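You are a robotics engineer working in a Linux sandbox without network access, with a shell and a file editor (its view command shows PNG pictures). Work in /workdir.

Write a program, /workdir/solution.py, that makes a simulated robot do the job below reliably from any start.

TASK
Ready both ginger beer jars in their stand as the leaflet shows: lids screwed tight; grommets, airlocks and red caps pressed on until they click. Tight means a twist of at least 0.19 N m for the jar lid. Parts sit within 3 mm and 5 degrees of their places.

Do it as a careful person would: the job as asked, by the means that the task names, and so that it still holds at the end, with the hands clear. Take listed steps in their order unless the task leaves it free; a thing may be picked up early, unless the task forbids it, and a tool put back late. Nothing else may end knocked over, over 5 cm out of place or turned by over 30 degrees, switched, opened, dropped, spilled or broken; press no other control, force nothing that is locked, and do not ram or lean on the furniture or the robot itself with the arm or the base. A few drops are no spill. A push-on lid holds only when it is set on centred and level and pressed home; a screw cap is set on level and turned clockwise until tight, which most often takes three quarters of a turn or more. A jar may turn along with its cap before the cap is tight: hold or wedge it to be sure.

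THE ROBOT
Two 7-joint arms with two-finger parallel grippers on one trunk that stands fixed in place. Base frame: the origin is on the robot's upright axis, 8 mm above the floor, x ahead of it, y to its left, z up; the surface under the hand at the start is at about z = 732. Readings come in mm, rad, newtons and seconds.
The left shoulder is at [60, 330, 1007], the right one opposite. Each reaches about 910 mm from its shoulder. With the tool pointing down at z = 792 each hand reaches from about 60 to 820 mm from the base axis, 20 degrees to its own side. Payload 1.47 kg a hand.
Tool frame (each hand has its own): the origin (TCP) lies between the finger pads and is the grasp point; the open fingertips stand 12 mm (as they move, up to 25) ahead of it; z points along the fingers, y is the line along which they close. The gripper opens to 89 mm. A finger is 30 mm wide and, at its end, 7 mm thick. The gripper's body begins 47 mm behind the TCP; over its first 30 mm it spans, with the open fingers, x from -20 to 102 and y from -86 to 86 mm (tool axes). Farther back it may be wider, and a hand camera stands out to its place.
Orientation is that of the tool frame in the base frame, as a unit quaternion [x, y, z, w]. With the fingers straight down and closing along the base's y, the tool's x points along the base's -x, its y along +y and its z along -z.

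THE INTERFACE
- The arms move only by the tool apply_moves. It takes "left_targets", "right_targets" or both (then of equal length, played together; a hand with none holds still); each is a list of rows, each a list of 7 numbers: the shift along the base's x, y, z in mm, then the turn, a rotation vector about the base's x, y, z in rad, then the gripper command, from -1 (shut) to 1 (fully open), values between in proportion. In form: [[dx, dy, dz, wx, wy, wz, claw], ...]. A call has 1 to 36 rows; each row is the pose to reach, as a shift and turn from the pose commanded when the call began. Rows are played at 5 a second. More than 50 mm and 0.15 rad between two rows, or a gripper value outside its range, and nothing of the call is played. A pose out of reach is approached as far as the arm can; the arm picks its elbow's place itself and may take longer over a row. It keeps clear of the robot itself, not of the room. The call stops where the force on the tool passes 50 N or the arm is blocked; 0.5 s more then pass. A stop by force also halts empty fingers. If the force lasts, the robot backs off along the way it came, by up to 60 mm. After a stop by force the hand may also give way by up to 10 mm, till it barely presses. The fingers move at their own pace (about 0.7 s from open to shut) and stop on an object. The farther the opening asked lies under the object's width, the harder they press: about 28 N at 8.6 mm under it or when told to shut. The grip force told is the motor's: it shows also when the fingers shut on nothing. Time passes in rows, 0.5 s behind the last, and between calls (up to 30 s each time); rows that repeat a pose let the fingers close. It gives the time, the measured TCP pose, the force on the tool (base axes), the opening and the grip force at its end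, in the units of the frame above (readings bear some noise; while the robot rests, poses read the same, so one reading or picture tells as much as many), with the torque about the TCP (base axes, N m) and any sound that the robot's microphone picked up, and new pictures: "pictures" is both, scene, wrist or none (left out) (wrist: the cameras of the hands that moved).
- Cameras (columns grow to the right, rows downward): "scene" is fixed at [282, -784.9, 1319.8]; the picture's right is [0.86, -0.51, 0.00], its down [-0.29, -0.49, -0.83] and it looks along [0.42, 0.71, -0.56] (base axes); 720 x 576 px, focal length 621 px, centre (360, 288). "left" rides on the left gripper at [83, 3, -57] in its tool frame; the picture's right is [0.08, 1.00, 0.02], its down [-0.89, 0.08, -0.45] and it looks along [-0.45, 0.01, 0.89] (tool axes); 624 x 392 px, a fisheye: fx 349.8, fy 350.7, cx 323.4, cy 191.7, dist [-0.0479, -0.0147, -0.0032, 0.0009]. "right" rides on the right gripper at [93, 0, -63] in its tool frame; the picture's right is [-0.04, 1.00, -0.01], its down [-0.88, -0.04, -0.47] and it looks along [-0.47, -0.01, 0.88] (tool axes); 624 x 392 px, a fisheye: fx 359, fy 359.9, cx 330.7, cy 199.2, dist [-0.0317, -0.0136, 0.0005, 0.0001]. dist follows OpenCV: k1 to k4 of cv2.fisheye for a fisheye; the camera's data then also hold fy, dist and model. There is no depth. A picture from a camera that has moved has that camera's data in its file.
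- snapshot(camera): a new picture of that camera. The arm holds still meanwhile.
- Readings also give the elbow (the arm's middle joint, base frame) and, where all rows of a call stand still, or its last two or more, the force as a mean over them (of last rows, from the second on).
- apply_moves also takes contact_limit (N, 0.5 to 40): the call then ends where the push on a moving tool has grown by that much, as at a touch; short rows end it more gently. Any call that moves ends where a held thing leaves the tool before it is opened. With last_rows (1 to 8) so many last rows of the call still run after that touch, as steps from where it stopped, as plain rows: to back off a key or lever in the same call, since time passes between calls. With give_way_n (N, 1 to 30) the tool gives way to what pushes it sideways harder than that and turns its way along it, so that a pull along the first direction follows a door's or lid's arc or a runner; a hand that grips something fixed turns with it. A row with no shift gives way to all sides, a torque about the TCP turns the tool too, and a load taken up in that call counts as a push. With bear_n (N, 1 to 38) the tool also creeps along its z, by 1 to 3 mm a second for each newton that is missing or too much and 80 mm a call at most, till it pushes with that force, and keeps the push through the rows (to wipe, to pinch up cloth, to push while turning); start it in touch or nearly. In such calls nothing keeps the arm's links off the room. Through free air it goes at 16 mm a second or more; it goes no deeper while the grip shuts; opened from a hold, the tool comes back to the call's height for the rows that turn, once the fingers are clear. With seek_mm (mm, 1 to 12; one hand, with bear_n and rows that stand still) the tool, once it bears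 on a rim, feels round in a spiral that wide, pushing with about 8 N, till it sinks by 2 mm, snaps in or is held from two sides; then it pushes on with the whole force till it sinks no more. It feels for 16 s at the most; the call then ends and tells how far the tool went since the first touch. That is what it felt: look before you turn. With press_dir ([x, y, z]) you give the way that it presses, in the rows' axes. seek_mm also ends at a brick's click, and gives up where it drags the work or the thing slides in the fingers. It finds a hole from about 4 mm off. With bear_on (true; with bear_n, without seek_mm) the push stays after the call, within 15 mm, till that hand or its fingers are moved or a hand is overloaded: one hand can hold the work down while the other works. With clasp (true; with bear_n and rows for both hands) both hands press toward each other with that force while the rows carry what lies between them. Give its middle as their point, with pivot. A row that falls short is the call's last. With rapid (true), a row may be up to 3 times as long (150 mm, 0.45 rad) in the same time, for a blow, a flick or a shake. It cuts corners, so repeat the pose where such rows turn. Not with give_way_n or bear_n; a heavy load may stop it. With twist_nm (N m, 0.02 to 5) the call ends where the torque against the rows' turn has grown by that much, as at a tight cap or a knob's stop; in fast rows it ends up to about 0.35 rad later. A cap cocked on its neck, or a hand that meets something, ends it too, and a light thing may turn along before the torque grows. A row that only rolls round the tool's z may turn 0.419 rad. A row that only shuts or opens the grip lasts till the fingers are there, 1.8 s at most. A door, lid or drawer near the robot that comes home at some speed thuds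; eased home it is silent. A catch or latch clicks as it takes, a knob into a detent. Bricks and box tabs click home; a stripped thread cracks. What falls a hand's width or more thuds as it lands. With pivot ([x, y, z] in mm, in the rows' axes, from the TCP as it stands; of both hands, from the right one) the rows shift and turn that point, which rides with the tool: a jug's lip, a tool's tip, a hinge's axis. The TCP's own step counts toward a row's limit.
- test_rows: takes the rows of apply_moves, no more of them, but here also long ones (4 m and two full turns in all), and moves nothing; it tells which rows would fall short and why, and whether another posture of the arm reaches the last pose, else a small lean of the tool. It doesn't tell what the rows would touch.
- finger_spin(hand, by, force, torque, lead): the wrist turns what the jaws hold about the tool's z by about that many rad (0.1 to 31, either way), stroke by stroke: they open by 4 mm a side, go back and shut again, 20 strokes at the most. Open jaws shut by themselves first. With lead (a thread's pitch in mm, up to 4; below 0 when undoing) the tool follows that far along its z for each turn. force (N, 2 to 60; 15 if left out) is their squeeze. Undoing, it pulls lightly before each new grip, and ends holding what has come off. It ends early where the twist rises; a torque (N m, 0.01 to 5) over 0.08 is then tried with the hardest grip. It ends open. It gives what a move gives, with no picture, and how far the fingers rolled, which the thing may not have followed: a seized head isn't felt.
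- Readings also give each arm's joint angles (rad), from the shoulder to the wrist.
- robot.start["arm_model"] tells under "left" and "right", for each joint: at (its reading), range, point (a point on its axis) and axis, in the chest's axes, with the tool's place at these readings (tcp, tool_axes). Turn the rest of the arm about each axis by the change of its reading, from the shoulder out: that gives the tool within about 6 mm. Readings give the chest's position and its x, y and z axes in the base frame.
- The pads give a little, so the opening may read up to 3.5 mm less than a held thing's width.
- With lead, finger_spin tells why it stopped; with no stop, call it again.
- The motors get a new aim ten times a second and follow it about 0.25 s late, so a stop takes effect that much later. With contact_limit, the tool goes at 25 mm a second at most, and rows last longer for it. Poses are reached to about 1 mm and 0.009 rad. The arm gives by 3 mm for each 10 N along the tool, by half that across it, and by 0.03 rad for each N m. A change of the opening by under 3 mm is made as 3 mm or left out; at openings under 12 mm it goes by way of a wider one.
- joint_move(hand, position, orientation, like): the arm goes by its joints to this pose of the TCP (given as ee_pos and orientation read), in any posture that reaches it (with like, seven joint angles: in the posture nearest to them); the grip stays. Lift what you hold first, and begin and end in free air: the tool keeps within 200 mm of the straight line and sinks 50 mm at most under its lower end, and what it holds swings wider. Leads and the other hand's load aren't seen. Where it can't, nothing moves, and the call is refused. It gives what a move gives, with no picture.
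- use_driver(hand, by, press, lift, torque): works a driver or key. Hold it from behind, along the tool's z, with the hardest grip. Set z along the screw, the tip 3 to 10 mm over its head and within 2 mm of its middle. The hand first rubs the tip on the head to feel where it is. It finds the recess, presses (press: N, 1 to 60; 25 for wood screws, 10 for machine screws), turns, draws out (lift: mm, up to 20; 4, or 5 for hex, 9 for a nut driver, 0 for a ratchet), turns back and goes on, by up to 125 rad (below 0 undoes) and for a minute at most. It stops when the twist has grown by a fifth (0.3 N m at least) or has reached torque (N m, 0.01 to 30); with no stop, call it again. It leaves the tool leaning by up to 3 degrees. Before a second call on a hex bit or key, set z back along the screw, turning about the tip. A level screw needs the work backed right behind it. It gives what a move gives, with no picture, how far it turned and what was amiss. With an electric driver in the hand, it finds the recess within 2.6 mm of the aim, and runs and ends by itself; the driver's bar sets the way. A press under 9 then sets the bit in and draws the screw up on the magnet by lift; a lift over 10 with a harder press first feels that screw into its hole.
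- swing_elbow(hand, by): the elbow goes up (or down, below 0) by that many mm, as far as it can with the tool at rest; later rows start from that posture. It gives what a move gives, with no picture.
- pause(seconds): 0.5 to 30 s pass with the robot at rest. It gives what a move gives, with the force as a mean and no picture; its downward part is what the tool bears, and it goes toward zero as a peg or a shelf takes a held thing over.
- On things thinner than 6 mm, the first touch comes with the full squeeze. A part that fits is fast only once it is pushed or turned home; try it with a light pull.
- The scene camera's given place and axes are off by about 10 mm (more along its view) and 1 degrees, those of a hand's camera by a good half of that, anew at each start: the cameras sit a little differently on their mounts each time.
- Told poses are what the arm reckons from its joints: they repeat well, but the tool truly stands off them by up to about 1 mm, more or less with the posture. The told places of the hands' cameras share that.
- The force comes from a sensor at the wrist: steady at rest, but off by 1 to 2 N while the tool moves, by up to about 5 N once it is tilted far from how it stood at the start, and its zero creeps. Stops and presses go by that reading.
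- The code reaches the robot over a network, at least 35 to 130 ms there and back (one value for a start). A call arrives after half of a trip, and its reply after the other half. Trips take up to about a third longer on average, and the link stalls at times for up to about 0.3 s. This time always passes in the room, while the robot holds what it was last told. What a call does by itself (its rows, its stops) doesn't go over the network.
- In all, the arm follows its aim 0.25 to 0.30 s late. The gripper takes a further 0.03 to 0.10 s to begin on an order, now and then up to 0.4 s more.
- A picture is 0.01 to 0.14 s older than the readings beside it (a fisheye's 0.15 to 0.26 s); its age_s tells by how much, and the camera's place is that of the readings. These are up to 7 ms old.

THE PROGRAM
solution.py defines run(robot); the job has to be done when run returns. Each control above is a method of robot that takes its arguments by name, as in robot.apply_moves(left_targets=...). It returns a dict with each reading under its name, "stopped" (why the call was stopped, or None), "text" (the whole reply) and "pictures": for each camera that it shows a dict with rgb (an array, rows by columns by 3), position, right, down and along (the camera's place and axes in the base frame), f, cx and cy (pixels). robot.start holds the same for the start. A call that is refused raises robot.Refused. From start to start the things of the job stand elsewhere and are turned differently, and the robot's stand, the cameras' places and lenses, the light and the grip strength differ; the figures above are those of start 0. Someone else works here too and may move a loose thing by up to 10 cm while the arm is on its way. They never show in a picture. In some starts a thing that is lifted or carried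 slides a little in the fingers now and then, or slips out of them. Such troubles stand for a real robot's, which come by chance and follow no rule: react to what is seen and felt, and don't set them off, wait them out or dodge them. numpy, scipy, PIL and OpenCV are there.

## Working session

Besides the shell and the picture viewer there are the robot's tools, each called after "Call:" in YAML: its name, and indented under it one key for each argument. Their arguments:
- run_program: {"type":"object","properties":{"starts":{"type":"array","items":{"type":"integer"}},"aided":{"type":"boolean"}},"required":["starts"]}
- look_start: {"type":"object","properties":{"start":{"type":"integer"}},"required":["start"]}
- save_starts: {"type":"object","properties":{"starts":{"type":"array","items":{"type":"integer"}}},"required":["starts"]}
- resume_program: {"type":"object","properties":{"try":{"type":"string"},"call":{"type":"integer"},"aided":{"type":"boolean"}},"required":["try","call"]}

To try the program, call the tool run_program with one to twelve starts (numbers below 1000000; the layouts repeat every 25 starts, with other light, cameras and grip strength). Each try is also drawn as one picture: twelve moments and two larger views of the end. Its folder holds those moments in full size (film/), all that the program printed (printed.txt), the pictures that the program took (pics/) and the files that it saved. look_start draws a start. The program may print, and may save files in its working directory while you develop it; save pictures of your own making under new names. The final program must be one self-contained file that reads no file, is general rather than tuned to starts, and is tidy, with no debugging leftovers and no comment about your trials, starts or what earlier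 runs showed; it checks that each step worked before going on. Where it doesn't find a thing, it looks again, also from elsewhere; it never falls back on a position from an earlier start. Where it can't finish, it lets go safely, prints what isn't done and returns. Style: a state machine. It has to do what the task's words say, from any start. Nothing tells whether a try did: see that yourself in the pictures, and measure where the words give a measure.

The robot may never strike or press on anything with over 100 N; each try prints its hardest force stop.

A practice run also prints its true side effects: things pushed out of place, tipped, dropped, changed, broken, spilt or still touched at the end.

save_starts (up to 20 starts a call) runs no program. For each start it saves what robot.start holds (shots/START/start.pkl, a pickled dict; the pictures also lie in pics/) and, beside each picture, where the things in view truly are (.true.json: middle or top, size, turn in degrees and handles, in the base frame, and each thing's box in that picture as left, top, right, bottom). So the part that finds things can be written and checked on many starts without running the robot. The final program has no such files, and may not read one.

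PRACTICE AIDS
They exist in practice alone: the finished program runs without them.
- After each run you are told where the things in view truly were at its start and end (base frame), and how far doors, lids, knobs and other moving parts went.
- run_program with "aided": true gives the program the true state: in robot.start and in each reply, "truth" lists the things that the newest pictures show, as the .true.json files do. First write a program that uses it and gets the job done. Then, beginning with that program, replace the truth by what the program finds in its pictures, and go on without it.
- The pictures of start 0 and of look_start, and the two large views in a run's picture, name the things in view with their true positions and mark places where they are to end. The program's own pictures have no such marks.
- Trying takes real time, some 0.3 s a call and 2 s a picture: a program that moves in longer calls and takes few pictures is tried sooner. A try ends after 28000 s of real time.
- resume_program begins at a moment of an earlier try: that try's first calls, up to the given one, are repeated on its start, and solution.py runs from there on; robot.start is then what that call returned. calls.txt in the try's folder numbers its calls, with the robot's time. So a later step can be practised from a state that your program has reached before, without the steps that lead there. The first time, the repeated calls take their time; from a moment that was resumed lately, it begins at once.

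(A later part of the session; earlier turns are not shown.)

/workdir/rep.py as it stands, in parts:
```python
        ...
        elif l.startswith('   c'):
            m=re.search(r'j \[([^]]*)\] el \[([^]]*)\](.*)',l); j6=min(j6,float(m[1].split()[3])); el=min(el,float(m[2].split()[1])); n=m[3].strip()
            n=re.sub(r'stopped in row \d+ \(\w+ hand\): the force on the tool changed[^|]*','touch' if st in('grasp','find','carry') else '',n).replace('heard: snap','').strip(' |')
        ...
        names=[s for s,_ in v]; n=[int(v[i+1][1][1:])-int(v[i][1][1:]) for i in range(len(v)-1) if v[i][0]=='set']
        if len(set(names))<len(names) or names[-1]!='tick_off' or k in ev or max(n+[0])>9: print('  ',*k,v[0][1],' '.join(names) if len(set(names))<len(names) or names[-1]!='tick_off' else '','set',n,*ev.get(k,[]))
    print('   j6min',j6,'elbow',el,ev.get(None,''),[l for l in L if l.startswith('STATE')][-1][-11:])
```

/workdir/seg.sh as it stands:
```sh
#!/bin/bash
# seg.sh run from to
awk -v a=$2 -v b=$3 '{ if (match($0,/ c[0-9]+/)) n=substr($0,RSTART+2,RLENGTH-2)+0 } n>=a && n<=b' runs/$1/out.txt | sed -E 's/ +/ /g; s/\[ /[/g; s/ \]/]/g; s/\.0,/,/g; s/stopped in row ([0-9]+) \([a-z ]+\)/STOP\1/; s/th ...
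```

Call:
run_program:
  starts: [6,12,14,16,17,19,20,21,22,24,29,34]
  aided: true

```text
start 6: the program ran to its end; ended at 970 s after 608 calls; force stops 0; side effects: none; picture: runs/014_start6/film.png
truly, at the start (base frame, mm): jar stand middle [671.0, -14.0, 751.0], turned -86.0 degrees; starter jar middle [768.0, 212.0, 795.0], turned -137.0 degrees; glass weight middle [698.0, 203.0, 753.0], turned 173.0 degrees; airlock float middle [685.0, 252.0, 757.0], turned -80.0 degrees; starter jar middle [777.0, -212.0, 795.0], turned 110.0 degrees; glass weight middle [666.0, -205.0, 753.0], turned -107.0 degrees; airlock float middle [702.0, -284.0, 757.0], turned 92.0 degrees; jar lid middle [615.0, 172.0, 750.0], turned 13.0 degrees; grommet middle [605.0, 277.0, 749.0], turned -149.0 degrees; airlock middle [755.0, 300.0, 775.0], turned -131.0 degrees; dust cap middle [682.0, 351.0, 748.0], turned 102.0 degrees; jar lid middle [586.0, -189.0, 750.0], turned 9.0 degrees; grommet middle [600.0, -257.0, 749.0], turned -178.0 degrees; airlock middle [799.0, -277.0, 775.0], turned -178.0 degrees; dust cap middle [708.0, -354.0, 748.0], turned -110.0 degrees; parts board middle [689.0, -262.0, 743.0], turned -86.0 degrees
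truly, at the end (base frame, mm): jar stand middle [671.0, -14.0, 751.0], turned -86.0 degrees; starter jar middle [668.0, 37.0, 799.0], turned -178.0 degrees; starter jar middle [674.0, -64.0, 799.0], turned 92.0 degrees; glass weight middle [673.0, -64.0, 836.0], turned -97.0 degrees; jar lid middle [668.0, 37.0, 848.0], turned 166.0 degrees; airlock middle [668.0, 37.0, 885.0], turned -160.0 degrees; dust cap middle [668.0, 37.0, 915.0], turned 74.0 degrees; jar lid middle [674.0, -64.0, 848.0], turned -130.0 degrees; grommet middle [674.0, -64.0, 858.0], turned -97.0 degrees; airlock middle [674.0, -64.0, 885.0], turned -159.0 degrees; dust cap middle [674.0, -64.0, 915.0], turned -85.0 degrees; parts board middle [689.0, -262.0, 743.0], turned -86.0 degrees; parts board middle [698.0, 253.0, 743.0], turned -79.0 degrees
left jar: ready
right jar: ready

start 12: the program ran to its end; ended at 149 s after 70 calls; force stops 0; side effects: none; picture: runs/014_start12/film.png
truly, at the start (base frame, mm): jar stand middle [693.0, -73.0, 767.0], turned -99.0 degrees; starter jar middle [756.0, 125.0, 813.0], turned -25.0 degrees; glass weight middle [684.0, 100.0, 769.0], turned 153.0 degrees; airlock float middle [707.0, 215.0, 773.0], turned 23.0 degrees; starter jar middle [727.0, -279.0, 813.0], turned 158.0 degrees; glass weight middle [653.0, -228.0, 769.0], turned 138.0 degrees; airlock float middle [645.0, -313.0, 773.0], turned 166.0 degrees; jar lid middle [607.0, 127.0, 766.0], turned 171.0 degrees; grommet middle [609.0, 230.0, 765.0], turned -119.0 degrees; airlock middle [791.0, 234.0, 792.0], turned -166.0 degrees; dust cap middle [730.0, 255.0, 764.0], turned 79.0 degrees; jar lid middle [585.0, -214.0, 766.0], turned 75.0 degrees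; grommet middle [532.0, -322.0, 765.0], turned -79.0 degrees; airlock middle [715.0, -349.0, 792.0], turned -151.0 degrees; dust cap middle [633.0, -413.0, 764.0], turned 90.0 degrees; parts board middle [693.0, 205.0, 759.0], turned -97.0 degrees
truly, at the end (base frame, mm): jar stand middle [693.0, -73.0, 767.0], turned -99.0 degrees; starter jar middle [756.0, 125.0, 813.0], turned -25.0 degrees; glass weight middle [684.0, 100.0, 769.0], turned 153.0 degrees; airlock float middle [707.0, 215.0, 773.0], turned 23.0 degrees; starter jar middle [726.0, -280.0, 813.0], turned 158.0 degrees; glass weight middle [653.0, -228.0, 769.0], turned 138.0 degrees; airlock float middle [645.0, -313.0, 773.0], turned 166.0 degrees; jar lid middle [607.0, 127.0, 766.0], turned 171.0 degrees; grommet middle [609.0, 230.0, 765.0], turned -119.0 degrees; airlock middle [791.0, 234.0, 792.0], turned -166.0 degrees; dust cap middle [730.0, 255.0, 764.0], turned 79.0 degrees; jar lid middle [585.0, -214.0, 766.0], turned 75.0 degrees; grommet middle [532.0, -322.0, 765.0], turned -79.0 degrees; airlock middle [715.0, -349.0, 792.0], turned -151.0 degrees; dust cap middle [633.0, -413.0, 764.0], turned 90.0 degrees; parts board middle [646.0, -317.0, 759.0], turned -99.0 degrees
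left jar: not done: jar, weight, lid, grommet, airlock, float, cap
right jar: not done: jar, weight, lid, grommet, airlock, float, cap

start 14: the program ran to its end; ended at 800 s after 507 calls; force stops 0; side effects: none; picture: runs/014_start14/film.png
truly, at the start (base frame, mm): jar stand middle [657.0, -132.0, 759.0], turned -110.0 degrees; starter jar middle [791.0, 50.0, 803.0], turned -135.0 degrees; glass weight middle [706.0, 73.0, 761.0], turned 158.0 degrees; airlock float middle [728.0, 146.0, 765.0], turned 51.0 degrees; starter jar middle [703.0, -325.0, 803.0], turned -116.0 degrees; glass weight middle [632.0, -316.0, 761.0], turned -2.0 degrees; airlock float middle [624.0, -387.0, 765.0], turned 131.0 degrees; jar lid middle [647.0, 107.0, 758.0], turned 166.0 degrees; grommet middle [644.0, 167.0, 758.0], turned 126.0 degrees; airlock middle [829.0, 151.0, 783.0], turned 162.0 degrees; dust cap middle [766.0, 200.0, 756.0], turned 121.0 degrees; jar lid middle [558.0, -311.0, 758.0], turned 31.0 degrees; grommet middle [532.0, -377.0, 758.0], turned -122.0 degrees; airlock middle [724.0, -389.0, 783.0], turned 155.0 degrees; dust cap middle [648.0, -426.0, 756.0], turned -173.0 degrees; parts board middle [636.0, -370.0, 752.0], turned -97.0 degrees
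truly, at the end (base frame, mm): jar stand middle [657.0, -132.0, 759.0], turned -110.0 degrees; starter jar middle [674.0, -85.0, 807.0], turned -112.0 degrees; glass weight middle [673.0, -86.0, 844.0], turned 143.0 degrees; airlock float middle [674.0, -83.0, 904.0], turned 32.0 degrees; starter jar middle [640.0, -178.0, 807.0], turned -112.0 degrees; glass weight middle [640.0, -179.0, 844.0], turned 8.0 degrees; airlock float middle [638.0, -177.0, 904.0], turned 151.0 degrees; jar lid middle [674.0, -85.0, 855.0], turned 58.0 degrees; grommet middle [674.0, -85.0, 864.0], turned 109.0 degrees; airlock middle [674.0, -85.0, 891.0], turned 141.0 degrees; dust cap middle [674.0, -85.0, 921.0], turned 97.0 degrees; jar lid middle [640.0, -178.0, 855.0], turned -65.0 degrees; grommet middle [640.0, -178.0, 864.0], turned -107.0 degrees; airlock middle [640.0, -178.0, 891.0], turned 176.0 degrees; dust cap middle [640.0, -178.0, 921.0], turned -149.0 degrees; parts board middle [636.0, -370.0, 752.0], turned -97.0 degrees
left jar: ready
right jar: ready

start 16: the program ran to its end; ended at 805 s after 521 calls; force stops 0; side effects: none; picture: runs/014_start16/film.png
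truly, at the start (base frame, mm): jar stand middle [656.0, 93.0, 762.0], turned -92.0 degrees; starter jar middle [704.0, 283.0, 806.0], turned -174.0 degrees; glass weight middle [638.0, 256.0, 764.0], turned 119.0 degrees; airlock float middle [617.0, 328.0, 768.0], turned -38.0 degrees; starter jar middle [774.0, -60.0, 806.0], turned 82.0 degrees; glass weight middle [680.0, -77.0, 764.0], turned -126.0 degrees; airlock float middle [742.0, -148.0, 768.0], turned -156.0 degrees; jar lid middle [526.0, 291.0, 761.0], turned -40.0 degrees; grommet middle [534.0, 366.0, 761.0], turned -144.0 degrees; airlock middle [729.0, 369.0, 786.0], turned 78.0 degrees; dust cap middle [621.0, 441.0, 759.0], turned 44.0 degrees; jar lid middle [635.0, -139.0, 761.0], turned -109.0 degrees; grommet middle [661.0, -186.0, 761.0], turned -161.0 degrees; airlock middle [800.0, -120.0, 786.0], turned -43.0 degrees; dust cap middle [766.0, -226.0, 759.0], turned -84.0 degrees; parts board middle [622.0, 343.0, 755.0], turned -83.0 degrees
truly, at the end (base frame, mm): jar stand middle [656.0, 93.0, 762.0], turned -92.0 degrees; starter jar middle [658.0, 142.0, 810.0], turned 176.0 degrees; glass weight middle [658.0, 142.0, 846.0], turned 104.0 degrees; airlock float middle [657.0, 143.0, 907.0], turned -52.0 degrees; starter jar middle [654.0, 43.0, 810.0], turned 86.0 degrees; glass weight middle [655.0, 42.0, 846.0], turned -114.0 degrees; airlock float middle [655.0, 43.0, 907.0], turned -142.0 degrees; jar lid middle [658.0, 142.0, 858.0], turned 158.0 degrees; grommet middle [658.0, 142.0, 867.0], turned -95.0 degrees; airlock middle [658.0, 142.0, 894.0], turned 58.0 degrees; dust cap middle [658.0, 142.0, 923.0], turned 16.0 degrees; jar lid middle [654.0, 43.0, 858.0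], turned 142.0 degrees; grommet middle [654.0, 43.0, 867.0], turned -141.0 degrees; airlock middle [654.0, 43.0, 894.0], turned -26.0 degrees; dust cap middle [654.0, 43.0, 923.0], turned -72.0 degrees; parts board middle [622.0, 343.0, 755.0], turned -83.0 degrees
the cap slipped out of the right hand
left jar: ready
right jar: ready

start 17: the program ran to its end; ended at 775 s after 508 calls; force stops 0; side effects: none; picture: runs/014_start17/film.png
truly, at the start (base frame, mm): jar stand middle [711.0, -142.0, 761.0], turned -88.0 degrees; starter jar middle [798.0, 65.0, 805.0], turned 86.0 degrees; glass weight middle [733.0, 60.0, 763.0], turned -96.0 degrees; airlock float middle [703.0, 115.0, 766.0], turned -163.0 degrees; starter jar middle [749.0, -299.0, 805.0], turned 52.0 degrees; glass weight middle [642.0, -321.0, 763.0], turned 64.0 degrees; airlock float middle [636.0, -367.0, 766.0], turned 43.0 degrees; jar lid middle [649.0, 24.0, 760.0], turned -108.0 degrees; grommet middle [618.0, 111.0, 759.0], turned 72.0 degrees; airlock middle [803.0, 143.0, 785.0], turned 33.0 degrees; dust cap middle [732.0, 189.0, 758.0], turned 86.0 degrees; jar lid middle [553.0, -336.0, 760.0], turned 107.0 degrees; grommet middle [544.0, -390.0, 759.0], turned 70.0 degrees; airlock middle [711.0, -404.0, 785.0], turned 67.0 degrees; dust cap middle [677.0, -439.0, 758.0], turned 45.0 degrees; parts board middle [647.0, -379.0, 754.0], turned -89.0 degrees
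truly, at the end (base frame, mm): jar stand middle [711.0, -142.0, 761.0], turned -88.0 degrees; starter jar middle [709.0, -92.0, 809.0], turned 91.0 degrees; glass weight middle [710.0, -91.0, 845.0], turned -136.0 degrees; airlock float middle [708.0, -92.0, 905.0], turned -180.0 degrees; starter jar middle [713.0, -191.0, 809.0], turned 90.0 degrees; glass weight middle [711.0, -191.0, 845.0], turned 72.0 degrees; airlock float middle [711.0, -192.0, 906.0], turned 60.0 degrees; jar lid middle [709.0, -92.0, 856.0], turned 156.0 degrees; grommet middle [709.0, -92.0, 866.0], turned 48.0 degrees; airlock middle [709.0, -92.0, 892.0], turned 14.0 degrees; dust cap middle [709.0, -92.0, 922.0], turned 65.0 degrees; jar lid middle [713.0, -191.0, 857.0], turned 14.0 degrees; grommet middle [713.0, -191.0, 866.0], turned 90.0 degrees; airlock middle [713.0, -191.0, 892.0], turned 84.0 degrees; dust cap middle [713.0, -191.0, 922.0], turned 67.0 degrees; parts board middle [647.0, -379.0, 754.0], turned -89.0 degrees
left jar: ready
right jar: ready

start 19: the program ran to its end; ended at 946 s after 588 calls; force stops 0; side effects: the hand isn't clear of gb cap1; picture: runs/014_start19/film.png
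truly, at the start (base frame, mm): jar stand middle [690.0, 6.0, 765.0], turned -84.0 degrees; starter jar middle [735.0, 192.0, 808.0], turned 92.0 degrees; glass weight middle [676.0, 148.0, 766.0], turned -62.0 degrees; airlock float middle [667.0, 227.0, 770.0], turned 106.0 degrees; starter jar middle [759.0, -154.0, 808.0], turned -107.0 degrees; glass weight middle [677.0, -186.0, 766.0], turned 118.0 degrees; airlock float middle [699.0, -224.0, 770.0], turned -156.0 degrees; jar lid middle [569.0, 164.0, 764.0], turned 70.0 degrees; grommet middle [583.0, 252.0, 763.0], turned -37.0 degrees; airlock middle [735.0, 303.0, 788.0], turned -168.0 degrees; dust cap middle [651.0, 333.0, 762.0], turned 77.0 degrees; jar lid middle [586.0, -211.0, 764.0], turned 54.0 degrees; grommet middle [593.0, -272.0, 763.0], turned 29.0 degrees; airlock middle [762.0, -244.0, 788.0], turned 84.0 degrees; dust cap middle [723.0, -293.0, 762.0], turned 73.0 degrees; parts board middle [662.0, 239.0, 757.0], turned -78.0 degrees
truly, at the end (base frame, mm): jar stand middle [690.0, 6.0, 765.0], turned -84.0 degrees; starter jar middle [685.0, 55.0, 812.0], turned 94.0 degrees; airlock float middle [684.0, 53.0, 908.0], turned 93.0 degrees; starter jar middle [694.0, -43.0, 812.0], turned -85.0 degrees; airlock float middle [695.0, -44.0, 908.0], turned -142.0 degrees; jar lid middle [685.0, 55.0, 859.0], turned -33.0 degrees; grommet middle [685.0, 55.0, 869.0], turned -118.0 degrees; airlock middle [685.0, 55.0, 895.0], turned 172.0 degrees; dust cap middle [685.0, 55.0, 924.0], turned 53.0 degrees; jar lid middle [694.0, -43.0, 860.0], turned -52.0 degrees; grommet middle [694.0, -43.0, 869.0], turned 49.0 degrees; airlock middle [694.0, -43.0, 895.0], turned 99.0 degrees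; dust cap middle [694.0, -43.0, 924.0], turned 94.0 degrees; parts board middle [689.0, -243.0, 757.0], turned -82.0 degrees; leaflet middle [996.0, 45.0, 873.0], turned -85.0 degrees; parts board middle [662.0, 239.0, 757.0], turned -78.0 degrees
left jar: ready
right jar: ready

start 20: the program ran to its end; ended at 1077 s after 657 calls; force stops 0; side effects: none; picture: runs/014_start20/film.png
truly, at the start (base frame, mm): jar stand middle [702.0, -144.0, 755.0], turned -114.0 degrees; starter jar middle [794.0, -4.0, 799.0], turned -156.0 degrees; glass weight middle [667.0, 21.0, 757.0], turned 115.0 degrees; airlock float middle [721.0, 98.0, 761.0], turned -159.0 degrees; starter jar middle [726.0, -363.0, 799.0], turned -126.0 degrees; glass weight middle [651.0, -337.0, 757.0], turned 118.0 degrees; airlock float middle [635.0, -409.0, 761.0], turned 161.0 degrees; jar lid middle [592.0, 37.0, 754.0], turned -33.0 degrees; grommet middle [619.0, 101.0, 754.0], turned -156.0 degrees; airlock middle [801.0, 118.0, 779.0], turned -28.0 degrees; dust cap middle [716.0, 186.0, 753.0], turned 98.0 degrees; jar lid middle [577.0, -309.0, 754.0], turned 7.0 degrees; grommet middle [534.0, -407.0, 754.0], turned -108.0 degrees; airlock middle [691.0, -431.0, 779.0], turned -86.0 degrees; dust cap middle [615.0, -496.0, 753.0], turned 43.0 degrees; parts board middle [627.0, -394.0, 748.0], turned -105.0 degrees
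truly, at the end (base frame, mm): jar stand middle [701.0, -144.0, 755.0], turned -114.0 degrees; starter jar middle [721.0, -99.0, 803.0], turned 154.0 degrees; glass weight middle [722.0, -98.0, 838.0], turned 112.0 degrees; starter jar middle [681.0, -189.0, 803.0], turned -116.0 degrees; glass weight middle [680.0, -189.0, 838.0], turned 132.0 degrees; airlock float middle [681.0, -188.0, 899.0], turned -178.0 degrees; jar lid middle [721.0, -99.0, 850.0], turned -160.0 degrees; grommet middle [721.0, -99.0, 859.0], turned -98.0 degrees; airlock middle [721.0, -99.0, 885.0], turned -44.0 degrees; dust cap middle [721.0, -99.0, 915.0], turned 77.0 degrees; jar lid middle [681.0, -189.0, 850.0], turned -111.0 degrees; grommet middle [681.0, -189.0, 859.0], turned -146.0 degrees; airlock middle [681.0, -189.0, 885.0], turned -64.0 degrees; dust cap middle [681.0, -189.0, 914.0], turned 73.0 degrees; parts board middle [627.0, -394.0, 748.0], turned -105.0 degrees
left jar: ready
right jar: ready

start 21: the program ran to its end; ended at 1240 s after 731 calls; force stops 1, the hardest at 50 N; side effects: none; picture: runs/014_start21/film.png
truly, at the start (base frame, mm): jar stand middle [705.0, 67.0, 761.0], turned -86.0 degrees; starter jar middle [734.0, 263.0, 807.0], turned 145.0 degrees; glass weight middle [641.0, 284.0, 763.0], turned 29.0 degrees; airlock float middle [646.0, 328.0, 767.0], turned 96.0 degrees; starter jar middle [759.0, -98.0, 807.0], turned -142.0 degrees; glass weight middle [694.0, -119.0, 763.0], turned -57.0 degrees; airlock float middle [701.0, -175.0, 767.0], turned -51.0 degrees; jar lid middle [579.0, 277.0, 760.0], turned -96.0 degrees; grommet middle [553.0, 336.0, 759.0], turned -77.0 degrees; airlock middle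 [727.0, 350.0, 786.0], turned 174.0 degrees; dust cap middle [650.0, 422.0, 758.0], turned 160.0 degrees; jar lid middle [576.0, -133.0, 760.0], turned 85.0 degrees; grommet middle [599.0, -194.0, 759.0], turned -135.0 degrees; airlock middle [802.0, -220.0, 786.0], turned 36.0 degrees; dust cap middle [720.0, -248.0, 758.0], turned 13.0 degrees; parts board middle [701.0, -182.0, 753.0], turned -81.0 degrees
truly, at the end (base frame, mm): jar stand middle [705.0, 66.0, 761.0], turned -85.0 degrees; starter jar middle [701.0, 119.0, 811.0], turned 94.0 degrees; glass weight middle [702.0, 117.0, 849.0], turned 18.0 degrees; airlock float middle [646.0, 328.0, 767.0], turned 96.0 degrees; starter jar middle [709.0, 14.0, 811.0], turned -87.0 degrees; glass weight middle [708.0, 14.0, 849.0], turned -51.0 degrees; airlock float middle [710.0, 15.0, 913.0], turned -35.0 degrees; jar lid middle [701.0, 119.0, 867.0], turned -128.0 degrees; grommet middle [551.0, 271.0, 759.0], turned -34.0 degrees; airlock middle [727.0, 350.0, 786.0], turned 174.0 degrees; dust cap middle [650.0, 422.0, 758.0], turned 160.0 degrees; jar lid middle [709.0, 14.0, 861.0], turned -101.0 degrees; grommet middle [709.0, 14.0, 871.0], turned -84.0 degrees; airlock middle [709.0, 14.0, 899.0], turned 53.0 degrees; dust cap middle [709.0, 14.0, 930.0], turned 31.0 degrees; parts board middle [653.0, 342.0, 753.0], turned -89.0 degrees
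the jar slipped out of the right hand
the grommet slipped out of the left hand
left jar: not done: grommet, airlock, float, cap
right jar: ready

start 22: the program ran to its end; ended at 57 s after 17 calls; force stops 0; side effects: none; picture: runs/014_start22/film.png
truly, at the start (base frame, mm): jar stand middle [715.0, 86.0, 760.0], turned -57.0 degrees; starter jar middle [725.0, 302.0, 802.0], turned 21.0 degrees; glass weight middle [620.0, 282.0, 761.0], turned -99.0 degrees; airlock float middle [651.0, 332.0, 765.0], turned 65.0 degrees; starter jar middle [786.0, -91.0, 802.0], turned -152.0 degrees; glass weight middle [699.0, -136.0, 761.0], turned -57.0 degrees; airlock float middle [715.0, -207.0, 765.0], turned 137.0 degrees; jar lid middle [543.0, 281.0, 759.0], turned 53.0 degrees; grommet middle [567.0, 327.0, 758.0], turned -45.0 degrees; airlock middle [709.0, 385.0, 783.0], turned -122.0 degrees; dust cap middle [655.0, 414.0, 757.0], turned 137.0 degrees; jar lid middle [600.0, -131.0, 759.0], turned 126.0 degrees; grommet middle [624.0, -232.0, 758.0], turned 8.0 degrees; airlock middle [781.0, -192.0, 783.0], turned 163.0 degrees; dust cap middle [758.0, -247.0, 757.0], turned 179.0 degrees; parts board middle [632.0, 334.0, 753.0], turned -83.0 degrees
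truly, at the end (base frame, mm): jar stand middle [715.0, 86.0, 760.0], turned -57.0 degrees; starter jar middle [725.0, 302.0, 802.0], turned 21.0 degrees; glass weight middle [620.0, 282.0, 761.0], turned -99.0 degrees; airlock float middle [651.0, 332.0, 765.0], turned 65.0 degrees; starter jar middle [786.0, -91.0, 802.0], turned -152.0 degrees; glass weight middle [699.0, -136.0, 761.0], turned -57.0 degrees; airlock float middle [715.0, -207.0, 765.0], turned 137.0 degrees; jar lid middle [543.0, 281.0, 759.0], turned 53.0 degrees; grommet middle [567.0, 327.0, 758.0], turned -45.0 degrees; airlock middle [709.0, 385.0, 783.0], turned -122.0 degrees; dust cap middle [655.0, 414.0, 757.0], turned 137.0 degrees; jar lid middle [600.0, -131.0, 759.0], turned 126.0 degrees; grommet middle [624.0, -232.0, 758.0], turned 8.0 degrees; airlock middle [781.0, -192.0, 783.0], turned 163.0 degrees; dust cap middle [758.0, -247.0, 757.0], turned 179.0 degrees; parts board middle [632.0, 334.0, 753.0], turned -83.0 degrees
left jar: not done: jar, weight, lid, grommet, airlock, float, cap
right jar: not done: jar, weight, lid, grommet, airlock, float, cap

start 24: the program ran to its end; ended at 840 s after 509 calls; force stops 0; side effects: none; picture: runs/014_start24/film.png
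truly, at the start (base frame, mm): jar stand middle [708.0, 8.0, 766.0], turned -79.0 degrees; starter jar middle [738.0, 168.0, 810.0], turned -28.0 degrees; glass weight middle [665.0, 170.0, 768.0], turned -116.0 degrees; airlock float middle [677.0, 279.0, 772.0], turned -76.0 degrees; starter jar middle [787.0, -199.0, 810.0], turned 162.0 degrees; glass weight middle [703.0, -207.0, 768.0], turned -12.0 degrees; airlock float middle [694.0, -277.0, 772.0], turned -29.0 degrees; jar lid middle [586.0, 202.0, 765.0], turned -152.0 degrees; grommet middle [604.0, 312.0, 765.0], turned -2.0 degrees; airlock middle [759.0, 240.0, 790.0], turned 174.0 degrees; dust cap middle [731.0, 319.0, 764.0], turned -136.0 degrees; jar lid middle [591.0, -210.0, 765.0], turned -2.0 degrees; grommet middle [605.0, -263.0, 765.0], turned -126.0 degrees; airlock middle [792.0, -303.0, 790.0], turned -101.0 degrees; dust cap middle [726.0, -352.0, 764.0], turned -28.0 degrees; parts board middle [689.0, 253.0, 759.0], turned -102.0 degrees
truly, at the end (base frame, mm): jar stand middle [708.0, 8.0, 766.0], turned -79.0 degrees; starter jar middle [698.0, 56.0, 814.0], turned -80.0 degrees; airlock float middle [699.0, 57.0, 910.0], turned -96.0 degrees; starter jar middle [718.0, -41.0, 814.0], turned -171.0 degrees; glass weight middle [718.0, -41.0, 850.0], turned 0.0 degrees; airlock float middle [717.0, -40.0, 910.0], turned -10.0 degrees; jar lid middle [698.0, 56.0, 862.0], turned 63.0 degrees; grommet middle [698.0, 56.0, 871.0], turned 24.0 degrees; airlock middle [698.0, 56.0, 897.0], turned 158.0 degrees; dust cap middle [698.0, 56.0, 926.0], turned -159.0 degrees; jar lid middle [718.0, -41.0, 862.0], turned -90.0 degrees; grommet middle [718.0, -41.0, 871.0], turned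 -56.0 degrees; airlock middle [718.0, -41.0, 897.0], turned -80.0 degrees; dust cap middle [718.0, -41.0, 926.0], turned -2.0 degrees; parts board middle [689.0, 253.0, 759.0], turned -102.0 degrees; parts board middle [698.0, -262.0, 759.0], turned -86.0 degrees
left jar: ready
right jar: ready

start 29: the program ran to its end; ended at 809 s after 519 calls; force stops 0; side effects: none; picture: runs/014_start29/film.png
truly, at the start (base frame, mm): jar stand middle [751.0, 109.0, 751.0], turned -79.0 degrees; starter jar middle [759.0, 311.0, 795.0], turned -119.0 degrees; glass weight middle [664.0, 318.0, 753.0], turned -26.0 degrees; airlock float middle [660.0, 377.0, 757.0], turned 99.0 degrees; starter jar middle [789.0, -69.0, 795.0], turned 87.0 degrees; glass weight middle [701.0, -100.0, 753.0], turned -88.0 degrees; airlock float middle [720.0, -145.0, 757.0], turned -22.0 degrees; jar lid middle [593.0, 308.0, 751.0], turned 102.0 degrees; grommet middle [587.0, 402.0, 750.0], turned -141.0 degrees; airlock middle [741.0, 406.0, 775.0], turned 140.0 degrees; dust cap middle [694.0, 408.0, 749.0], turned 5.0 degrees; jar lid middle [615.0, -121.0, 751.0], turned -11.0 degrees; grommet middle [638.0, -174.0, 750.0], turned -75.0 degrees; airlock middle [806.0, -131.0, 775.0], turned -91.0 degrees; dust cap middle [758.0, -187.0, 749.0], turned 75.0 degrees; parts board middle [727.0, -149.0, 744.0], turned -70.0 degrees
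truly, at the end (base frame, mm): jar stand middle [751.0, 109.0, 751.0], turned -79.0 degrees; starter jar middle [742.0, 158.0, 799.0], turned -171.0 degrees; glass weight middle [741.0, 159.0, 836.0], turned -40.0 degrees; airlock float middle [742.0, 158.0, 896.0], turned 82.0 degrees; starter jar middle [760.0, 61.0, 799.0], turned 101.0 degrees; glass weight middle [758.0, 61.0, 836.0], turned -77.0 degrees; airlock float middle [760.0, 59.0, 896.0], turned -10.0 degrees; jar lid middle [742.0, 158.0, 847.0], turned 2.0 degrees; grommet middle [742.0, 158.0, 856.0], turned 142.0 degrees; airlock middle [742.0, 158.0, 883.0], turned 120.0 degrees; dust cap middle [742.0, 158.0, 912.0], turned -16.0 degrees; jar lid middle [760.0, 61.0, 847.0], turned -58.0 degrees; grommet middle [760.0, 61.0, 856.0], turned -54.0 degrees; airlock middle [760.0, 61.0, 883.0], turned -74.0 degrees; dust cap middle [760.0, 61.0, 912.0], turned 99.0 degrees; parts board middle [669.0, 363.0, 744.0], turned -90.0 degrees
left jar: ready
right jar: ready

start 34: the program ran to its end; ended at 1063 s after 684 calls; force stops 0; side effects: none; picture: runs/014_start34/film.png
truly, at the start (base frame, mm): jar stand middle [744.0, 130.0, 755.0], turned -85.0 degrees; starter jar middle [717.0, 309.0, 801.0], turned 52.0 degrees; glass weight middle [621.0, 299.0, 757.0], turned 174.0 degrees; airlock float middle [644.0, 341.0, 761.0], turned 141.0 degrees; starter jar middle [789.0, -53.0, 801.0], turned 34.0 degrees; glass weight middle [721.0, -87.0, 757.0], turned 127.0 degrees; airlock float middle [728.0, -139.0, 761.0], turned 140.0 degrees; jar lid middle [517.0, 286.0, 755.0], turned -152.0 degrees; grommet middle [556.0, 363.0, 754.0], turned -20.0 degrees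; airlock middle [728.0, 375.0, 780.0], turned 96.0 degrees; dust cap middle [646.0, 431.0, 753.0], turned 162.0 degrees; jar lid middle [617.0, -78.0, 755.0], turned 143.0 degrees; grommet middle [644.0, -184.0, 754.0], turned -3.0 degrees; airlock middle [830.0, -120.0, 780.0], turned 25.0 degrees; dust cap middle [789.0, -199.0, 753.0], turned 132.0 degrees; parts board middle [629.0, 363.0, 748.0], turned -88.0 degrees
truly, at the end (base frame, mm): jar stand middle [744.0, 130.0, 755.0], turned -85.0 degrees; starter jar middle [740.0, 181.0, 804.0], turned 5.0 degrees; airlock float middle [738.0, 182.0, 904.0], turned 130.0 degrees; starter jar middle [748.0, 80.0, 804.0], turned 93.0 degrees; glass weight middle [748.0, 80.0, 842.0], turned 134.0 degrees; airlock float middle [749.0, 80.0, 904.0], turned 155.0 degrees; jar lid middle [740.0, 181.0, 854.0], turned -7.0 degrees; grommet middle [740.0, 181.0, 863.0], turned 12.0 degrees; airlock middle [740.0, 181.0, 890.0], turned 82.0 degrees; dust cap middle [740.0, 181.0, 921.0], turned 139.0 degrees; jar lid middle [748.0, 80.0, 854.0], turned -62.0 degrees; grommet middle [748.0, 80.0, 863.0], turned 11.0 degrees; airlock middle [748.0, 80.0, 890.0], turned 45.0 degrees; dust cap middle [748.0, 80.0, 921.0], turned 156.0 degrees; parts board middle [629.0, 363.0, 748.0], turned -88.0 degrees
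left jar: ready
right jar: ready
```

```bash
cd /workdir && sed -i "s/' '.join(names) if/' '.join(n[:4] for n in names) if/; s/elif l.startswith('CAL'): print.*/elif l.startswith('CAL'): cal=l/" rep.py && python rep.py 014 | cut -c1-520
```

```text
== 014_start12
   r jar c24 find gras lift carr carr carr carr carr carr carr carr give put_ set []
   j6min 0.3 elbow 1199.0  sh c69 t146
== 014_start14
   j6min 0.3 elbow 1117.0  h c506 t796
== 014_start16
   r cap c442 find gras lift carr look find gras lift carr set chec pres tick set [8] c452 carry heard: thud | stopped in row 5 (right hand): the held thing left the tool; the commanded pose is now the measu
   j6min 0.3 elbow 1129.0  h c520 t802
== 014_start17
   l weight c65 find gras find look find gras lift carr set chec tick set [4]
   j6min 0.3 elbow 1099.0  h c507 t771
== 014_start19
   r airlock c347  set [4] c367 press right hand out of reach, approached as far as the arm can: row 3 (row 3: joint 1 at its end (1 is at the shoul c379 press stopped in row 6 (right hand): the held thing left the tool; the commanded pose is now the measured one c381 choose right hand out of reach, approached as far as the arm can: row 1 (row 1: joint 1 at its end (1 is at the shoul
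   l airlock c381 find gras lift carr set chec pres find gras lift carr set chec pres find gras lift carr set chec pres tick set [12, 4, 4] err [ 0.1 0.1 -2.6] tt 2
   r cap c522  set [4] c541 press right hand out of reach, approached as far as the arm can: row 3 (row 3: joint 1 at its end (1 is at the shoul c550 choose right hand out of reach, approached as far as the arm can: row 1 (row 1: joint 1 at its end (1 is at the shoul
   l cap c550  set [10]
   j6min 0.3 elbow 1048.0  h c587 t942
== 014_start20
   r jar c28 find gras lift carr set carr set put_ find gras lift carr set chec tick set [14, 34, 4] err [-1.2 -0.8 1.8] tt 1
   l jar c113 find gras lift carr set carr set put_ find gras lift carr set chec tick set [14, 34, 4] err [-0.3 -3. 2.4] tt 2
   l weight c197 find gras find look find gras lift carr set chec tick set [4]
   l airlock c524  set [4] c557 press stopped in row 1 (left hand): the held thing left the tool; the commanded pose is now the measured one c559 press stopped in row 7 (left hand): the held thing left the tool; the commanded pose is now the measured one
   j6min 0.1 elbow 1101.0   c656 t1073
== 014_start21
   r jar c28 find gras lift carr set carr set put_ find gras lift carr set carr set put_ find gras lift carr set carr set put_ find gras lift look find gras lift carr set chec tick set [14, 34, 14, 34, 14, 34, 4] err [ 2.2 -0.1 1.1] tt 1 c235 lift stopped in row 5 (right hand): the held thing left the tool; the commanded pose is now the measured one
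   r weight c297  set [4] err [ 2.4 -0.6 -0.1] tt 0
   r lid c315  set [4] c419 choose right hand out of reach, approached as far as the arm can: row 4 (row 4: the arm is stretched; short by 27.0 m
   l lid c419  set [4] c440 screw stops so far: 1, the hardest at 50 N | stopped in row 1 (left hand): the force on the tool passed its limit at c441 screw stops so far: 1, the hardest at 50 N c442 screw stops so far: 1, the hardest at 50 N c443 screw stops so far: 1, the hardest at 50 N
   l grommet c443 find gras lift carr set carr set put_ find gras lift carr set carr set put_ look find gras find gras find gras find gras find gras find gras give set [14, 34, 14, 34] c444 find stops so far: 1, the hardest at 50 N c445 find stops so far: 1, the hardest at 50 N c447 grasp stops so far: 1, the hardest at 50 N c448 grasp stops so far: 1, the hardest at 50 N c450 grasp stops so far: 1, the hardest at 50 N c451 grasp stops so far: 1, the hardest at 50 N c453 lift stops so far: 1, the hardest at 50 N c4
   r grommet c620  set [8] c621 find stops so far: 1, the hardest at 50 N c623 grasp stops so far: 1, the hardest at 50 N c624 grasp stops so far: 1, the hardest at 50 N c625 grasp stops so far: 1, the hardest at 50 N c627 grasp stops so far: 1, the hardest at 50 N c628 grasp stops so far: 1, the hardest at 50 N c630 lift stops so far: 1, the hardest at 50 N c631 carry stops so far: 1, the hardest at 50 N c633 set stops so far: 1, the hardest at 50 N c634 set stops so far: 1, the hardest at 50 N c635 set stops so f
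   r airlock c651  set [4] c652 find stops so far: 1, the hardest at 50 N c653 find stops so far: 1, the hardest at 50 N c655 grasp stops so far: 1, the hardest at 50 N c656 grasp stops so far: 1, the hardest at 50 N c658 grasp stops so far: 1, the hardest at 50 N c659 grasp stops so far: 1, the hardest at 50 N c661 lift stops so far: 1, the hardest at 50 N c662 carry stops so far: 1, the hardest at 50 N c664 set stops so far: 1, the hardest at 50 N c665 set stops so far: 1, the hardest at 50 N c666 set stops so fa
   r float c683  set [4] c684 find stops so far: 1, the hardest at 50 N c686 grasp stops so far: 1, the hardest at 50 N c687 grasp stops so far: 1, the hardest at 50 N c689 grasp stops so far: 1, the hardest at 50 N c690 grasp stops so far: 1, the hardest at 50 N c692 lift stops so far: 1, the hardest at 50 N c693 carry stops so far: 1, the hardest at 50 N c695 set stops so far: 1, the hardest at 50 N c696 set stops so far: 1, the hardest at 50 N c697 set stops so far: 1, the hardest at 50 N c698 set stops so far: 
   r cap c701  set [4] c702 find stops so far: 1, the hardest at 50 N c704 grasp stops so far: 1, the hardest at 50 N c705 grasp stops so far: 1, the hardest at 50 N c707 grasp stops so far: 1, the hardest at 50 N c708 grasp stops so far: 1, the hardest at 50 N c710 lift stops so far: 1, the hardest at 50 N c711 carry stops so far: 1, the hardest at 50 N c713 set stops so far: 1, the hardest at 50 N c714 set stops so far: 1, the hardest at 50 N c715 set stops so far: 1, the hardest at 50 N c716 set stops so far: 1,
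   j6min 0.3 elbow 1087.0   c730 t1236
== 014_start22
   j6min 0.7 elbow 1264.0  ish c16 t56
== 014_start24
   r lid c102  set [4] c195 choose right hand out of reach, approached as far as the arm can: row 4 (row 4: the arm is stretched; short by 9.0 mm
   l lid c195  set [4] c215 screw stops so far: 1 | stopped in row 4 (left hand): the arm was blocked (hand on the other arm); the commanded pos c216 screw stops so far: 1 c217 screw stops so far: 1 c218 screw stops so far: 1 c219 screw stops so far: 1 c220 screw stops so far: 1 c221 screw stops so far: 1 c222 screw stops so far: 1 c223 screw stops so far: 1 c224 screw stops so far: 1 c225 screw stops so far: 1 c226 screw stops so far: 1 c227 screw stops so far: 1 c228 screw stops so far: 1 c229 screw stops so far:
   l grommet c289  set [4] c290 find stops so far: 1 c291 find stops so far: 1 c293 grasp stops so far: 1 c294 grasp stops so far: 1 c296 grasp stops so far: 1 c297 grasp stops so far: 1 c299 lift stops so far: 1 c300 carry stops so far: 1 c302 set stops so far: 1 c303 set stops so far: 1 c304 set stops so far: 1 c305 set stops so far: 1 c306 check stops so far: 1 c307 check stops so far: 1 c309 press stops so far: 1 c310 press stops so far: 1 c311 press stops so far: 1 c312 press stops so far: 1 c313 press stops s
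   r grommet c320  set [4] c321 find stops so far: 1 c323 grasp stops so far: 1 c324 grasp stops so far: 1 c325 grasp stops so far: 1 c327 grasp stops so far: 1 c328 grasp stops so far: 1 c330 lift stops so far: 1 c331 carry stops so far: 1 c333 set stops so far: 1 c334 set stops so far: 1 c335 set stops so far: 1 c336 set stops so far: 1 c337 check stops so far: 1 c338 check stops so far: 1 c340 press stops so far: 1 c341 press stops so far: 1 c342 press stops so far: 1 c343 press stops so far: 1 c344 press stops 
   r airlock c347  set [4] c348 find stops so far: 1 c349 find stops so far: 1 c351 grasp stops so far: 1 c352 grasp stops so far: 1 c354 grasp stops so far: 1 c355 grasp stops so far: 1 c357 lift stops so far: 1 c358 carry stops so far: 1 c360 set stops so far: 1 c361 set stops so far: 1 c362 set stops so far: 1 c363 set stops so far: 1 c364 check stops so far: 1 c365 check stops so far: 1 c367 press stops so far: 1 c368 press stops so far: 1 c369 press stops so far: 1 c370 press stops so far: 1 c371 press stops s
   l airlock c379  set [4] c380 find stops so far: 1 c382 grasp stops so far: 1 c383 grasp stops so far: 1 c385 grasp stops so far: 1 c386 grasp stops so far: 1 c388 lift stops so far: 1 c389 carry stops so far: 1 c391 set stops so far: 1 c392 set stops so far: 1 c393 set stops so far: 1 c394 set stops so far: 1 c395 check stops so far: 1 c396 check stops so far: 1 c398 press stops so far: 1 c399 press stops so far: 1 c400 press stops so far: 1 c401 press stops so far: 1 c402 press stops so far: 1 c403 press stops 
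   l float c412  set [4] c413 find stops so far: 1 c414 find stops so far: 1 c416 grasp stops so far: 1 c417 grasp stops so far: 1 c419 grasp stops so far: 1 c420 grasp stops so far: 1 c422 lift stops so far: 1 c423 carry stops so far: 1 c425 set stops so far: 1 c426 set stops so far: 1 c427 set stops so far: 1 c428 set stops so far: 1 c429 check stops so far: 1 c430 check stops so far: 1 c432 choose stops so far: 1
   r float c432  set [4] c433 find stops so far: 1 c435 grasp stops so far: 1 c436 grasp stops so far: 1 c438 grasp stops so far: 1 c439 grasp stops so far: 1 c441 lift stops so far: 1 c442 carry stops so far: 1 c444 set stops so far: 1 c445 set stops so far: 1 c446 set stops so far: 1 c447 set stops so far: 1 c448 check stops so far: 1 c449 check stops so far: 1
   r cap c450  set [4] c451 find stops so far: 1 c453 grasp stops so far: 1 c454 grasp stops so far: 1 c456 grasp stops so far: 1 c457 grasp stops so far: 1 c459 lift stops so far: 1 c460 carry stops so far: 1 c462 set stops so far: 1 c463 set stops so far: 1 c464 set stops so far: 1 c465 set stops so far: 1 c466 check stops so far: 1 c467 check stops so far: 1 c469 press stops so far: 1 c470 press stops so far: 1 c471 press stops so far: 1 c472 press stops so far: 1 c473 press stops so far: 1 c474 press stops so f
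   l cap c478  set [4] c479 find stops so far: 1 c481 grasp stops so far: 1 c482 grasp stops so far: 1 c484 grasp stops so far: 1 c485 grasp stops so far: 1 c487 lift stops so far: 1 c488 carry stops so far: 1 c490 set stops so far: 1 c491 set stops so far: 1 c492 set stops so far: 1 c493 set stops so far: 1 c494 check stops so far: 1 c495 check stops so far: 1 c497 press stops so far: 1 c498 press stops so far: 1 c499 press stops so far: 1 c500 press stops so far: 1 c501 press stops so far: 1 c502 press stops so f
   j6min 0.3 elbow 1101.0  h c508 t837
== 014_start29
   r airlock c344  set [8] c381 press stopped in row 5 (right hand): the held thing left the tool; the commanded pose is now the measured one
   j6min 0.1 elbow 1093.0  h c518 t806
== 014_start34
   r jar c28 find gras lift carr set carr set put_ find gras lift carr set chec tick set [14, 34, 4]
   l jar c113 find gras lift carr set carr set put_ find gras lift carr set chec tick set [14, 34, 4] err [-0.2 0.5 1.4] SLIDE [-0.4 0. 2.2] lean 0.3 new err [-0.2 0.5 -0.9] tt 0
   l weight c197 find gras find look find gras lift carr set chec tick set [4]
   l airlock c552  set [4] c582 press stopped in row 1 (left hand): the held thing left the tool; the commanded pose is now the measured one
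   l float c584  set [4] err [-0.3 1.6 -2. ] tt 1
   r cap c622  set [4] err [0.8 0.7 2.1] tt 3
   j6min 0.1 elbow 1101.0   c683 t1060
== 014_start6
   r lid c102 find gras find look find gras lift carr set chec scre tick set [4]
   l lid c222 find gras lift carr set carr set put_ find gras lift carr set chec scre tick set [14, 34, 4] err [ 0.3 -1. 0.3] SLIDE [ 5.9 0. -0.3] lean 0.2 new err [ 5.4 -3.5 1.7] tt 0 err [ 5.6 -3.2 1.4] tt 1 err [ 0.4 -0.6 -0.2] SLIDE [0. 0. 0.5] lean 0.2 new err [ 0.5 -0.7 -0.6] tt 0
   j6min 0.2 elbow 1134.0  h c607 t967
```

```bash
cd /workdir && sed -i "s/n=m\[3\].strip()/n=re.sub(r'stops so far[^|]*','',m[3]).strip()/" rep.py && sed -i 's/s\/; the commanded pose.\*\/\//s\/; the commanded pose.*\/\/; s\/stops so far[^|]*\/\/; s\/ hand out of reach, approached as far as the arm can\/OOR\//' seg.sh && ./seg.sh 014_start22 0 17 | grep -v '^ c' | cut -c1-110 | head -24; echo; ./seg.sh 014_start12 0 50 | grep -E 'stand|pocket|CAL|STATE' | cut -c1-110; echo; ./seg.sh 014_start21 417 420 1 | sed -E 's/ T \[[^]]*\]//' | cut -c1-250;  ./seg.sh 014_start24 194 196 1 | sed -E 's/ T \[[^]]*\]//'| cut -c1-250; ./seg.sh 014_start19 359 368 1 | grep '^ c'| sed -E 's/ T \[[^]]*\]//'| cut -c1-250;  ./seg.sh 014_start19 380 382 1 | grep '^ c'| sed -E 's/ T \[[^]]*\]//'| cut -c1-250
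```

```text
STATE right survey c0 t0
 pic 0 c4 
 search stand 0.66 [724. 90. 753.5] yaw 123.8 lean 0.0 err [9. 4.] 0.8
 search stand 0.53 [721. 94.5 753.5] yaw 122.6 lean 0.0 err [6. 8.5] -0.4
 pic 1 c6 
 search stand 0.78 [722. 92. 753.5] yaw 123.8 lean 0.0 err [7. 6.] 0.8
 search stand 0.70 [722. 90.5 753.5] yaw 122.6 lean 0.0 err [7. 4.5] -0.4
 pic 2 c8 
 search stand 0.65 [722. 94. 753.5] yaw 123.8 lean 0.0 err [7. 8.] 0.8
 search stand 0.52 [722. 92.5 753.5] yaw 122.6 lean 0.0 err [7. 6.5] -0.4
 pic 3 c11 
 search stand 0.67 [788. 66. 753.5] yaw 32.1 lean 0.0 err [73. -20.] -0.9
 search stand 0.58 [788. 67.5 753.5] yaw 33.2 lean 0.0 err [73. -18.5] 0.2
 pic 4 c13 
 search stand 0.76 [722. 80. 753.5] yaw 123.8 lean 0.0 err [7. -6.] 0.8
 search stand 0.69 [723.5 81.5 753.5] yaw 122.6 lean 0.0 err [8.5 -4.5] -0.4
 pic 5 c15 
 search stand 0.66 [718. 78. 753.5] yaw 123.8 lean 0.0 err [3. -8.] 0.8
 search stand 0.57 [718. 75. 753.5] yaw 121.5 lean 0.0 err [3. -11.] -1.5
STATE right choose c16 t56
STATE right finish c16 t56

STATE right survey c0 t0
 search stand 0.86 [744. -142. 753.5] yaw 169.6 lean 0.0 err [51. -69.] -1.4
 search stand 0.68 [744. -140.5 753.5] yaw 171.9 lean 0.0 err [51. -67.5] 0.9
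 search stand 0.60 [706. -76. 753.5] yaw 82.5 lean 0.0 err [13. -3.] 1.5
 search stand 0.65 [704.5 -82. 753.5] yaw 81.4 lean 0.0 err [11.5 -9.] 0.4
 search stand 0.55 [702. -78. 753.5] yaw 77.9 lean 0.0 err [9. -5.] -3.1
 search stand 0.56 [700.5 -76.5 753.5] yaw 80.2 lean 0.0 err [7.5 -3.5] -0.8
 search stand 0.75 [692. -78. 753.5] yaw 82.5 lean 0.0 err [-1. -5.] 1.5
 search stand 0.70 [695. -76.5 753.5] yaw 80.2 lean 0.0 err [2. -3.5] -0.8
 search stand 0.82 [754. -36. 753.5] yaw 169.6 lean 0.0 err [61. 37.] -1.4
 search stand 0.78 [754. -33. 753.5] yaw 170.7 lean 0.0 err [61. 40.] -0.3
 refine stand 0.62 [752.9 -34.2 753.5] yaw 170.8 lean 0.0 err [59.9 38.8] -0.2
CAL share 0.78 z 758.2 s 1.013 [-5.4 -0.6 -2.5] [585, -214, 766.0] y75 t0 [758, 774.0]
 search stand 0.83 [752.9 -30.2 761.7] yaw 169.6 lean 0.0 err [59.9 42.8] -1.4
 search stand 0.83 [752.9 -30.2 761.7] yaw 169.6 lean 0.0 err [59.9 42.8] -1.4
 refine stand 0.97 [754.7 -27.8 761.7] yaw 171.0 lean 0.0 err [61.7 45.2] 0.0
STATE right choose c24 t69
STATE right jar find c24 t69
STATE right jar grasp c26 t72
STATE right jar lift c31 t80
STATE right jar carry c33 t82
 search pocket 0.11 [809.9 -44. 761.7] yaw 176.8 lean 0.0
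 search stand 0.38 [650.7 -7.8 761.7] yaw 169.6 lean 0.0 err [-42.3 65.2] -1.4
 search stand 0.36 [649.2 -7.8 761.7] yaw 167.3 lean 0.0 err [-43.8 65.2] -3.7
STATE right jar carry c37 t88
 search pocket 0.10 [809.9 -41. 761.7] yaw 175.6 lean 0.0
 search stand 0.37 [650.7 -7.8 761.7] yaw 169.6 lean 0.0 err [-42.3 65.2] -1.4
 search stand 0.38 [650.7 -10.8 761.7] yaw 170.7 lean 0.0 err [-42.3 62.2] -0.3
STATE right jar carry c41 t95
 search pocket 0.11 [809.9 -42. 761.7] yaw 174.5 lean 0.0
 search stand 0.40 [650.7 -7.8 761.7] yaw 169.6 lean 0.0 err [-42.3 65.2] -1.4
 search stand 0.38 [650.7 -9.3 761.7] yaw 169.6 lean 0.0 err [-42.3 63.7] -1.4
STATE right jar carry c45 t101
 search pocket 0.11 [810.9 -34. 761.7] yaw 175.6 lean 0.0
 search stand 0.39 [650.7 -7.8 761.7] yaw 169.6 lean 0.0 err [-42.3 65.2] -1.4
 search stand 0.38 [650.7 -10.8 761.7] yaw 170.7 lean 0.0 err [-42.3 62.2] -0.3
STATE right jar carry c49 t108

 c417 r 1 [709.8 13.2 879.3] F [-2.5 1. 1.5] w 57.1 27.9 j [1. 0. -0.1 1.2] el [-200. 1125.] 
 c418 r 2 [710.6 12.9 879.4] F [0.5 0.1 0.5] w 69.3 0.1 j [1. 0. -0.1 1.2] el [-201. 1126.] 
STATE right lid tick_off c418 t696
STATE right lid choose c418 t696
 c419 r 18 [709.5 12.7 959.] F [0.6 0.1 0.4] w 69.3 0.0 j [1.1 0. -0.1 1.5] el [-192. 1087.] rightOOR: row 4 (row 4: the arm is stretched; short by 27.0 mm and 0.0 rad)
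STATE left lid find c419 t697
 c420 l 8 [524. 285.9 913.7] F [-0.5 -0.2 -0.1] w 88.4 0.1 j [-0.2 -0.3 -0.1 0.3] el [346. 1304.] 
 c194 r 2 [716.6 -41.2 880.1] F [0.1 -0.2 0.4] w 66.5 0.1 j [0.9 -0.3 0.2 1.2] el [-200. 1141.] 
STATE right lid tick_off c194 t330
STATE right lid choose c194 t330
 c195 r 17 [716.5 -42.4 983.6] F [0. 0.2 0.1] w 66.5 0.0 j [1.1 -0.2 0.2 1.6] el [-214. 1101.] rightOOR: row 4 (row 4: the arm is stretched; short by 9.0 mm and 0.0 rad)
STATE left lid find c195 t331
 c196 l 9 [533.3 219. 914.3] F [0.2 0.2 -0.1] w 88.2 0.1 j [-0.1 -0.3 -0.1 0.3] el [335. 1304.] 
 c360 r 7 [692.8 -43.2 953.1] F [-0.5 -0.4 0.7] w 29.6 28.1 j [-1. -2. -0.9 1.3] el [-327. 1157.] 
 c361 r 17 [692.7 -43. 935.9] F [-0.5 -0.3 1.7] w 29.6 28.7 j [-1. -2. -0.9 1.3] el [-331. 1153.] STOP17: touch
 c362 r 1 [692.7 -43. 936.] F [-0.4 -0.3 1.4] w 29.6 27.8 j [-1. -2. -0.9 1.3] el [-331. 1153.] 
 c363 r 2 [693. -43.3 935.6] F [-0.6 -0.4 1.] w 40.5 0.0 j [-1. -2. -0.9 1.3] el [-330. 1152.] 
 c364 r 5 [692.7 -42.8 972.5] F [-0.3 -0.4 0.8] w 40.8 0.1 j [-1. -2. -0.9 1.4] el [-320. 1159.] 
 c365 r 5 [665.4 -55.5 986.9] F [-0.6 -0.1 0.5] w 88.1 0.1 j [-0.9 -1.9 -0.9 1.3] el [-350. 1183.] 
 c367 r 8 [699.9 -38.8 986.5] F [-0.8 -0.2 0.5] w 22.8 0.1 j [-1.1 -1.7 -1.2 1.6] el [-300. 1123.] rightOOR: row 3 (row 3: joint 1 at its end (1 is at the shoulder); short by 5.0 mm and 0.0 rad)
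 c368 r 25 [704.7 -38.4 955.4] F [-0.7 -0.1 1.7] w 22.8 0.2 j [-1.2 -1.7 -1.3 1.6] el [-307. 1113.] STOP24: touch
 c380 r 4 [704.5 -37.4 969.9] F [-0.8 -0.1 1.1] w 22.1 0.1 j [-1.2 -1.6 -1.3 1.6] el [-301. 1109.] 
 c381 r 14 [704.5 -37.1 973.] F [-0.4 -0.4 0.9] w 22.1 0.1 j [-1.2 -1.6 -1.3 1.6] el [-300. 1110.] rightOOR: row 1 (row 1: joint 1 at its end (1 is at the shoulder); short by 18.0 mm and 0.0 rad)
 c382 l 11 [680.1 300.7 972.2] F [1. -0.4 0.6] w 88.1 0.1 j [0.2 0.1 -0. 0.6] el [330. 1281.] 
```

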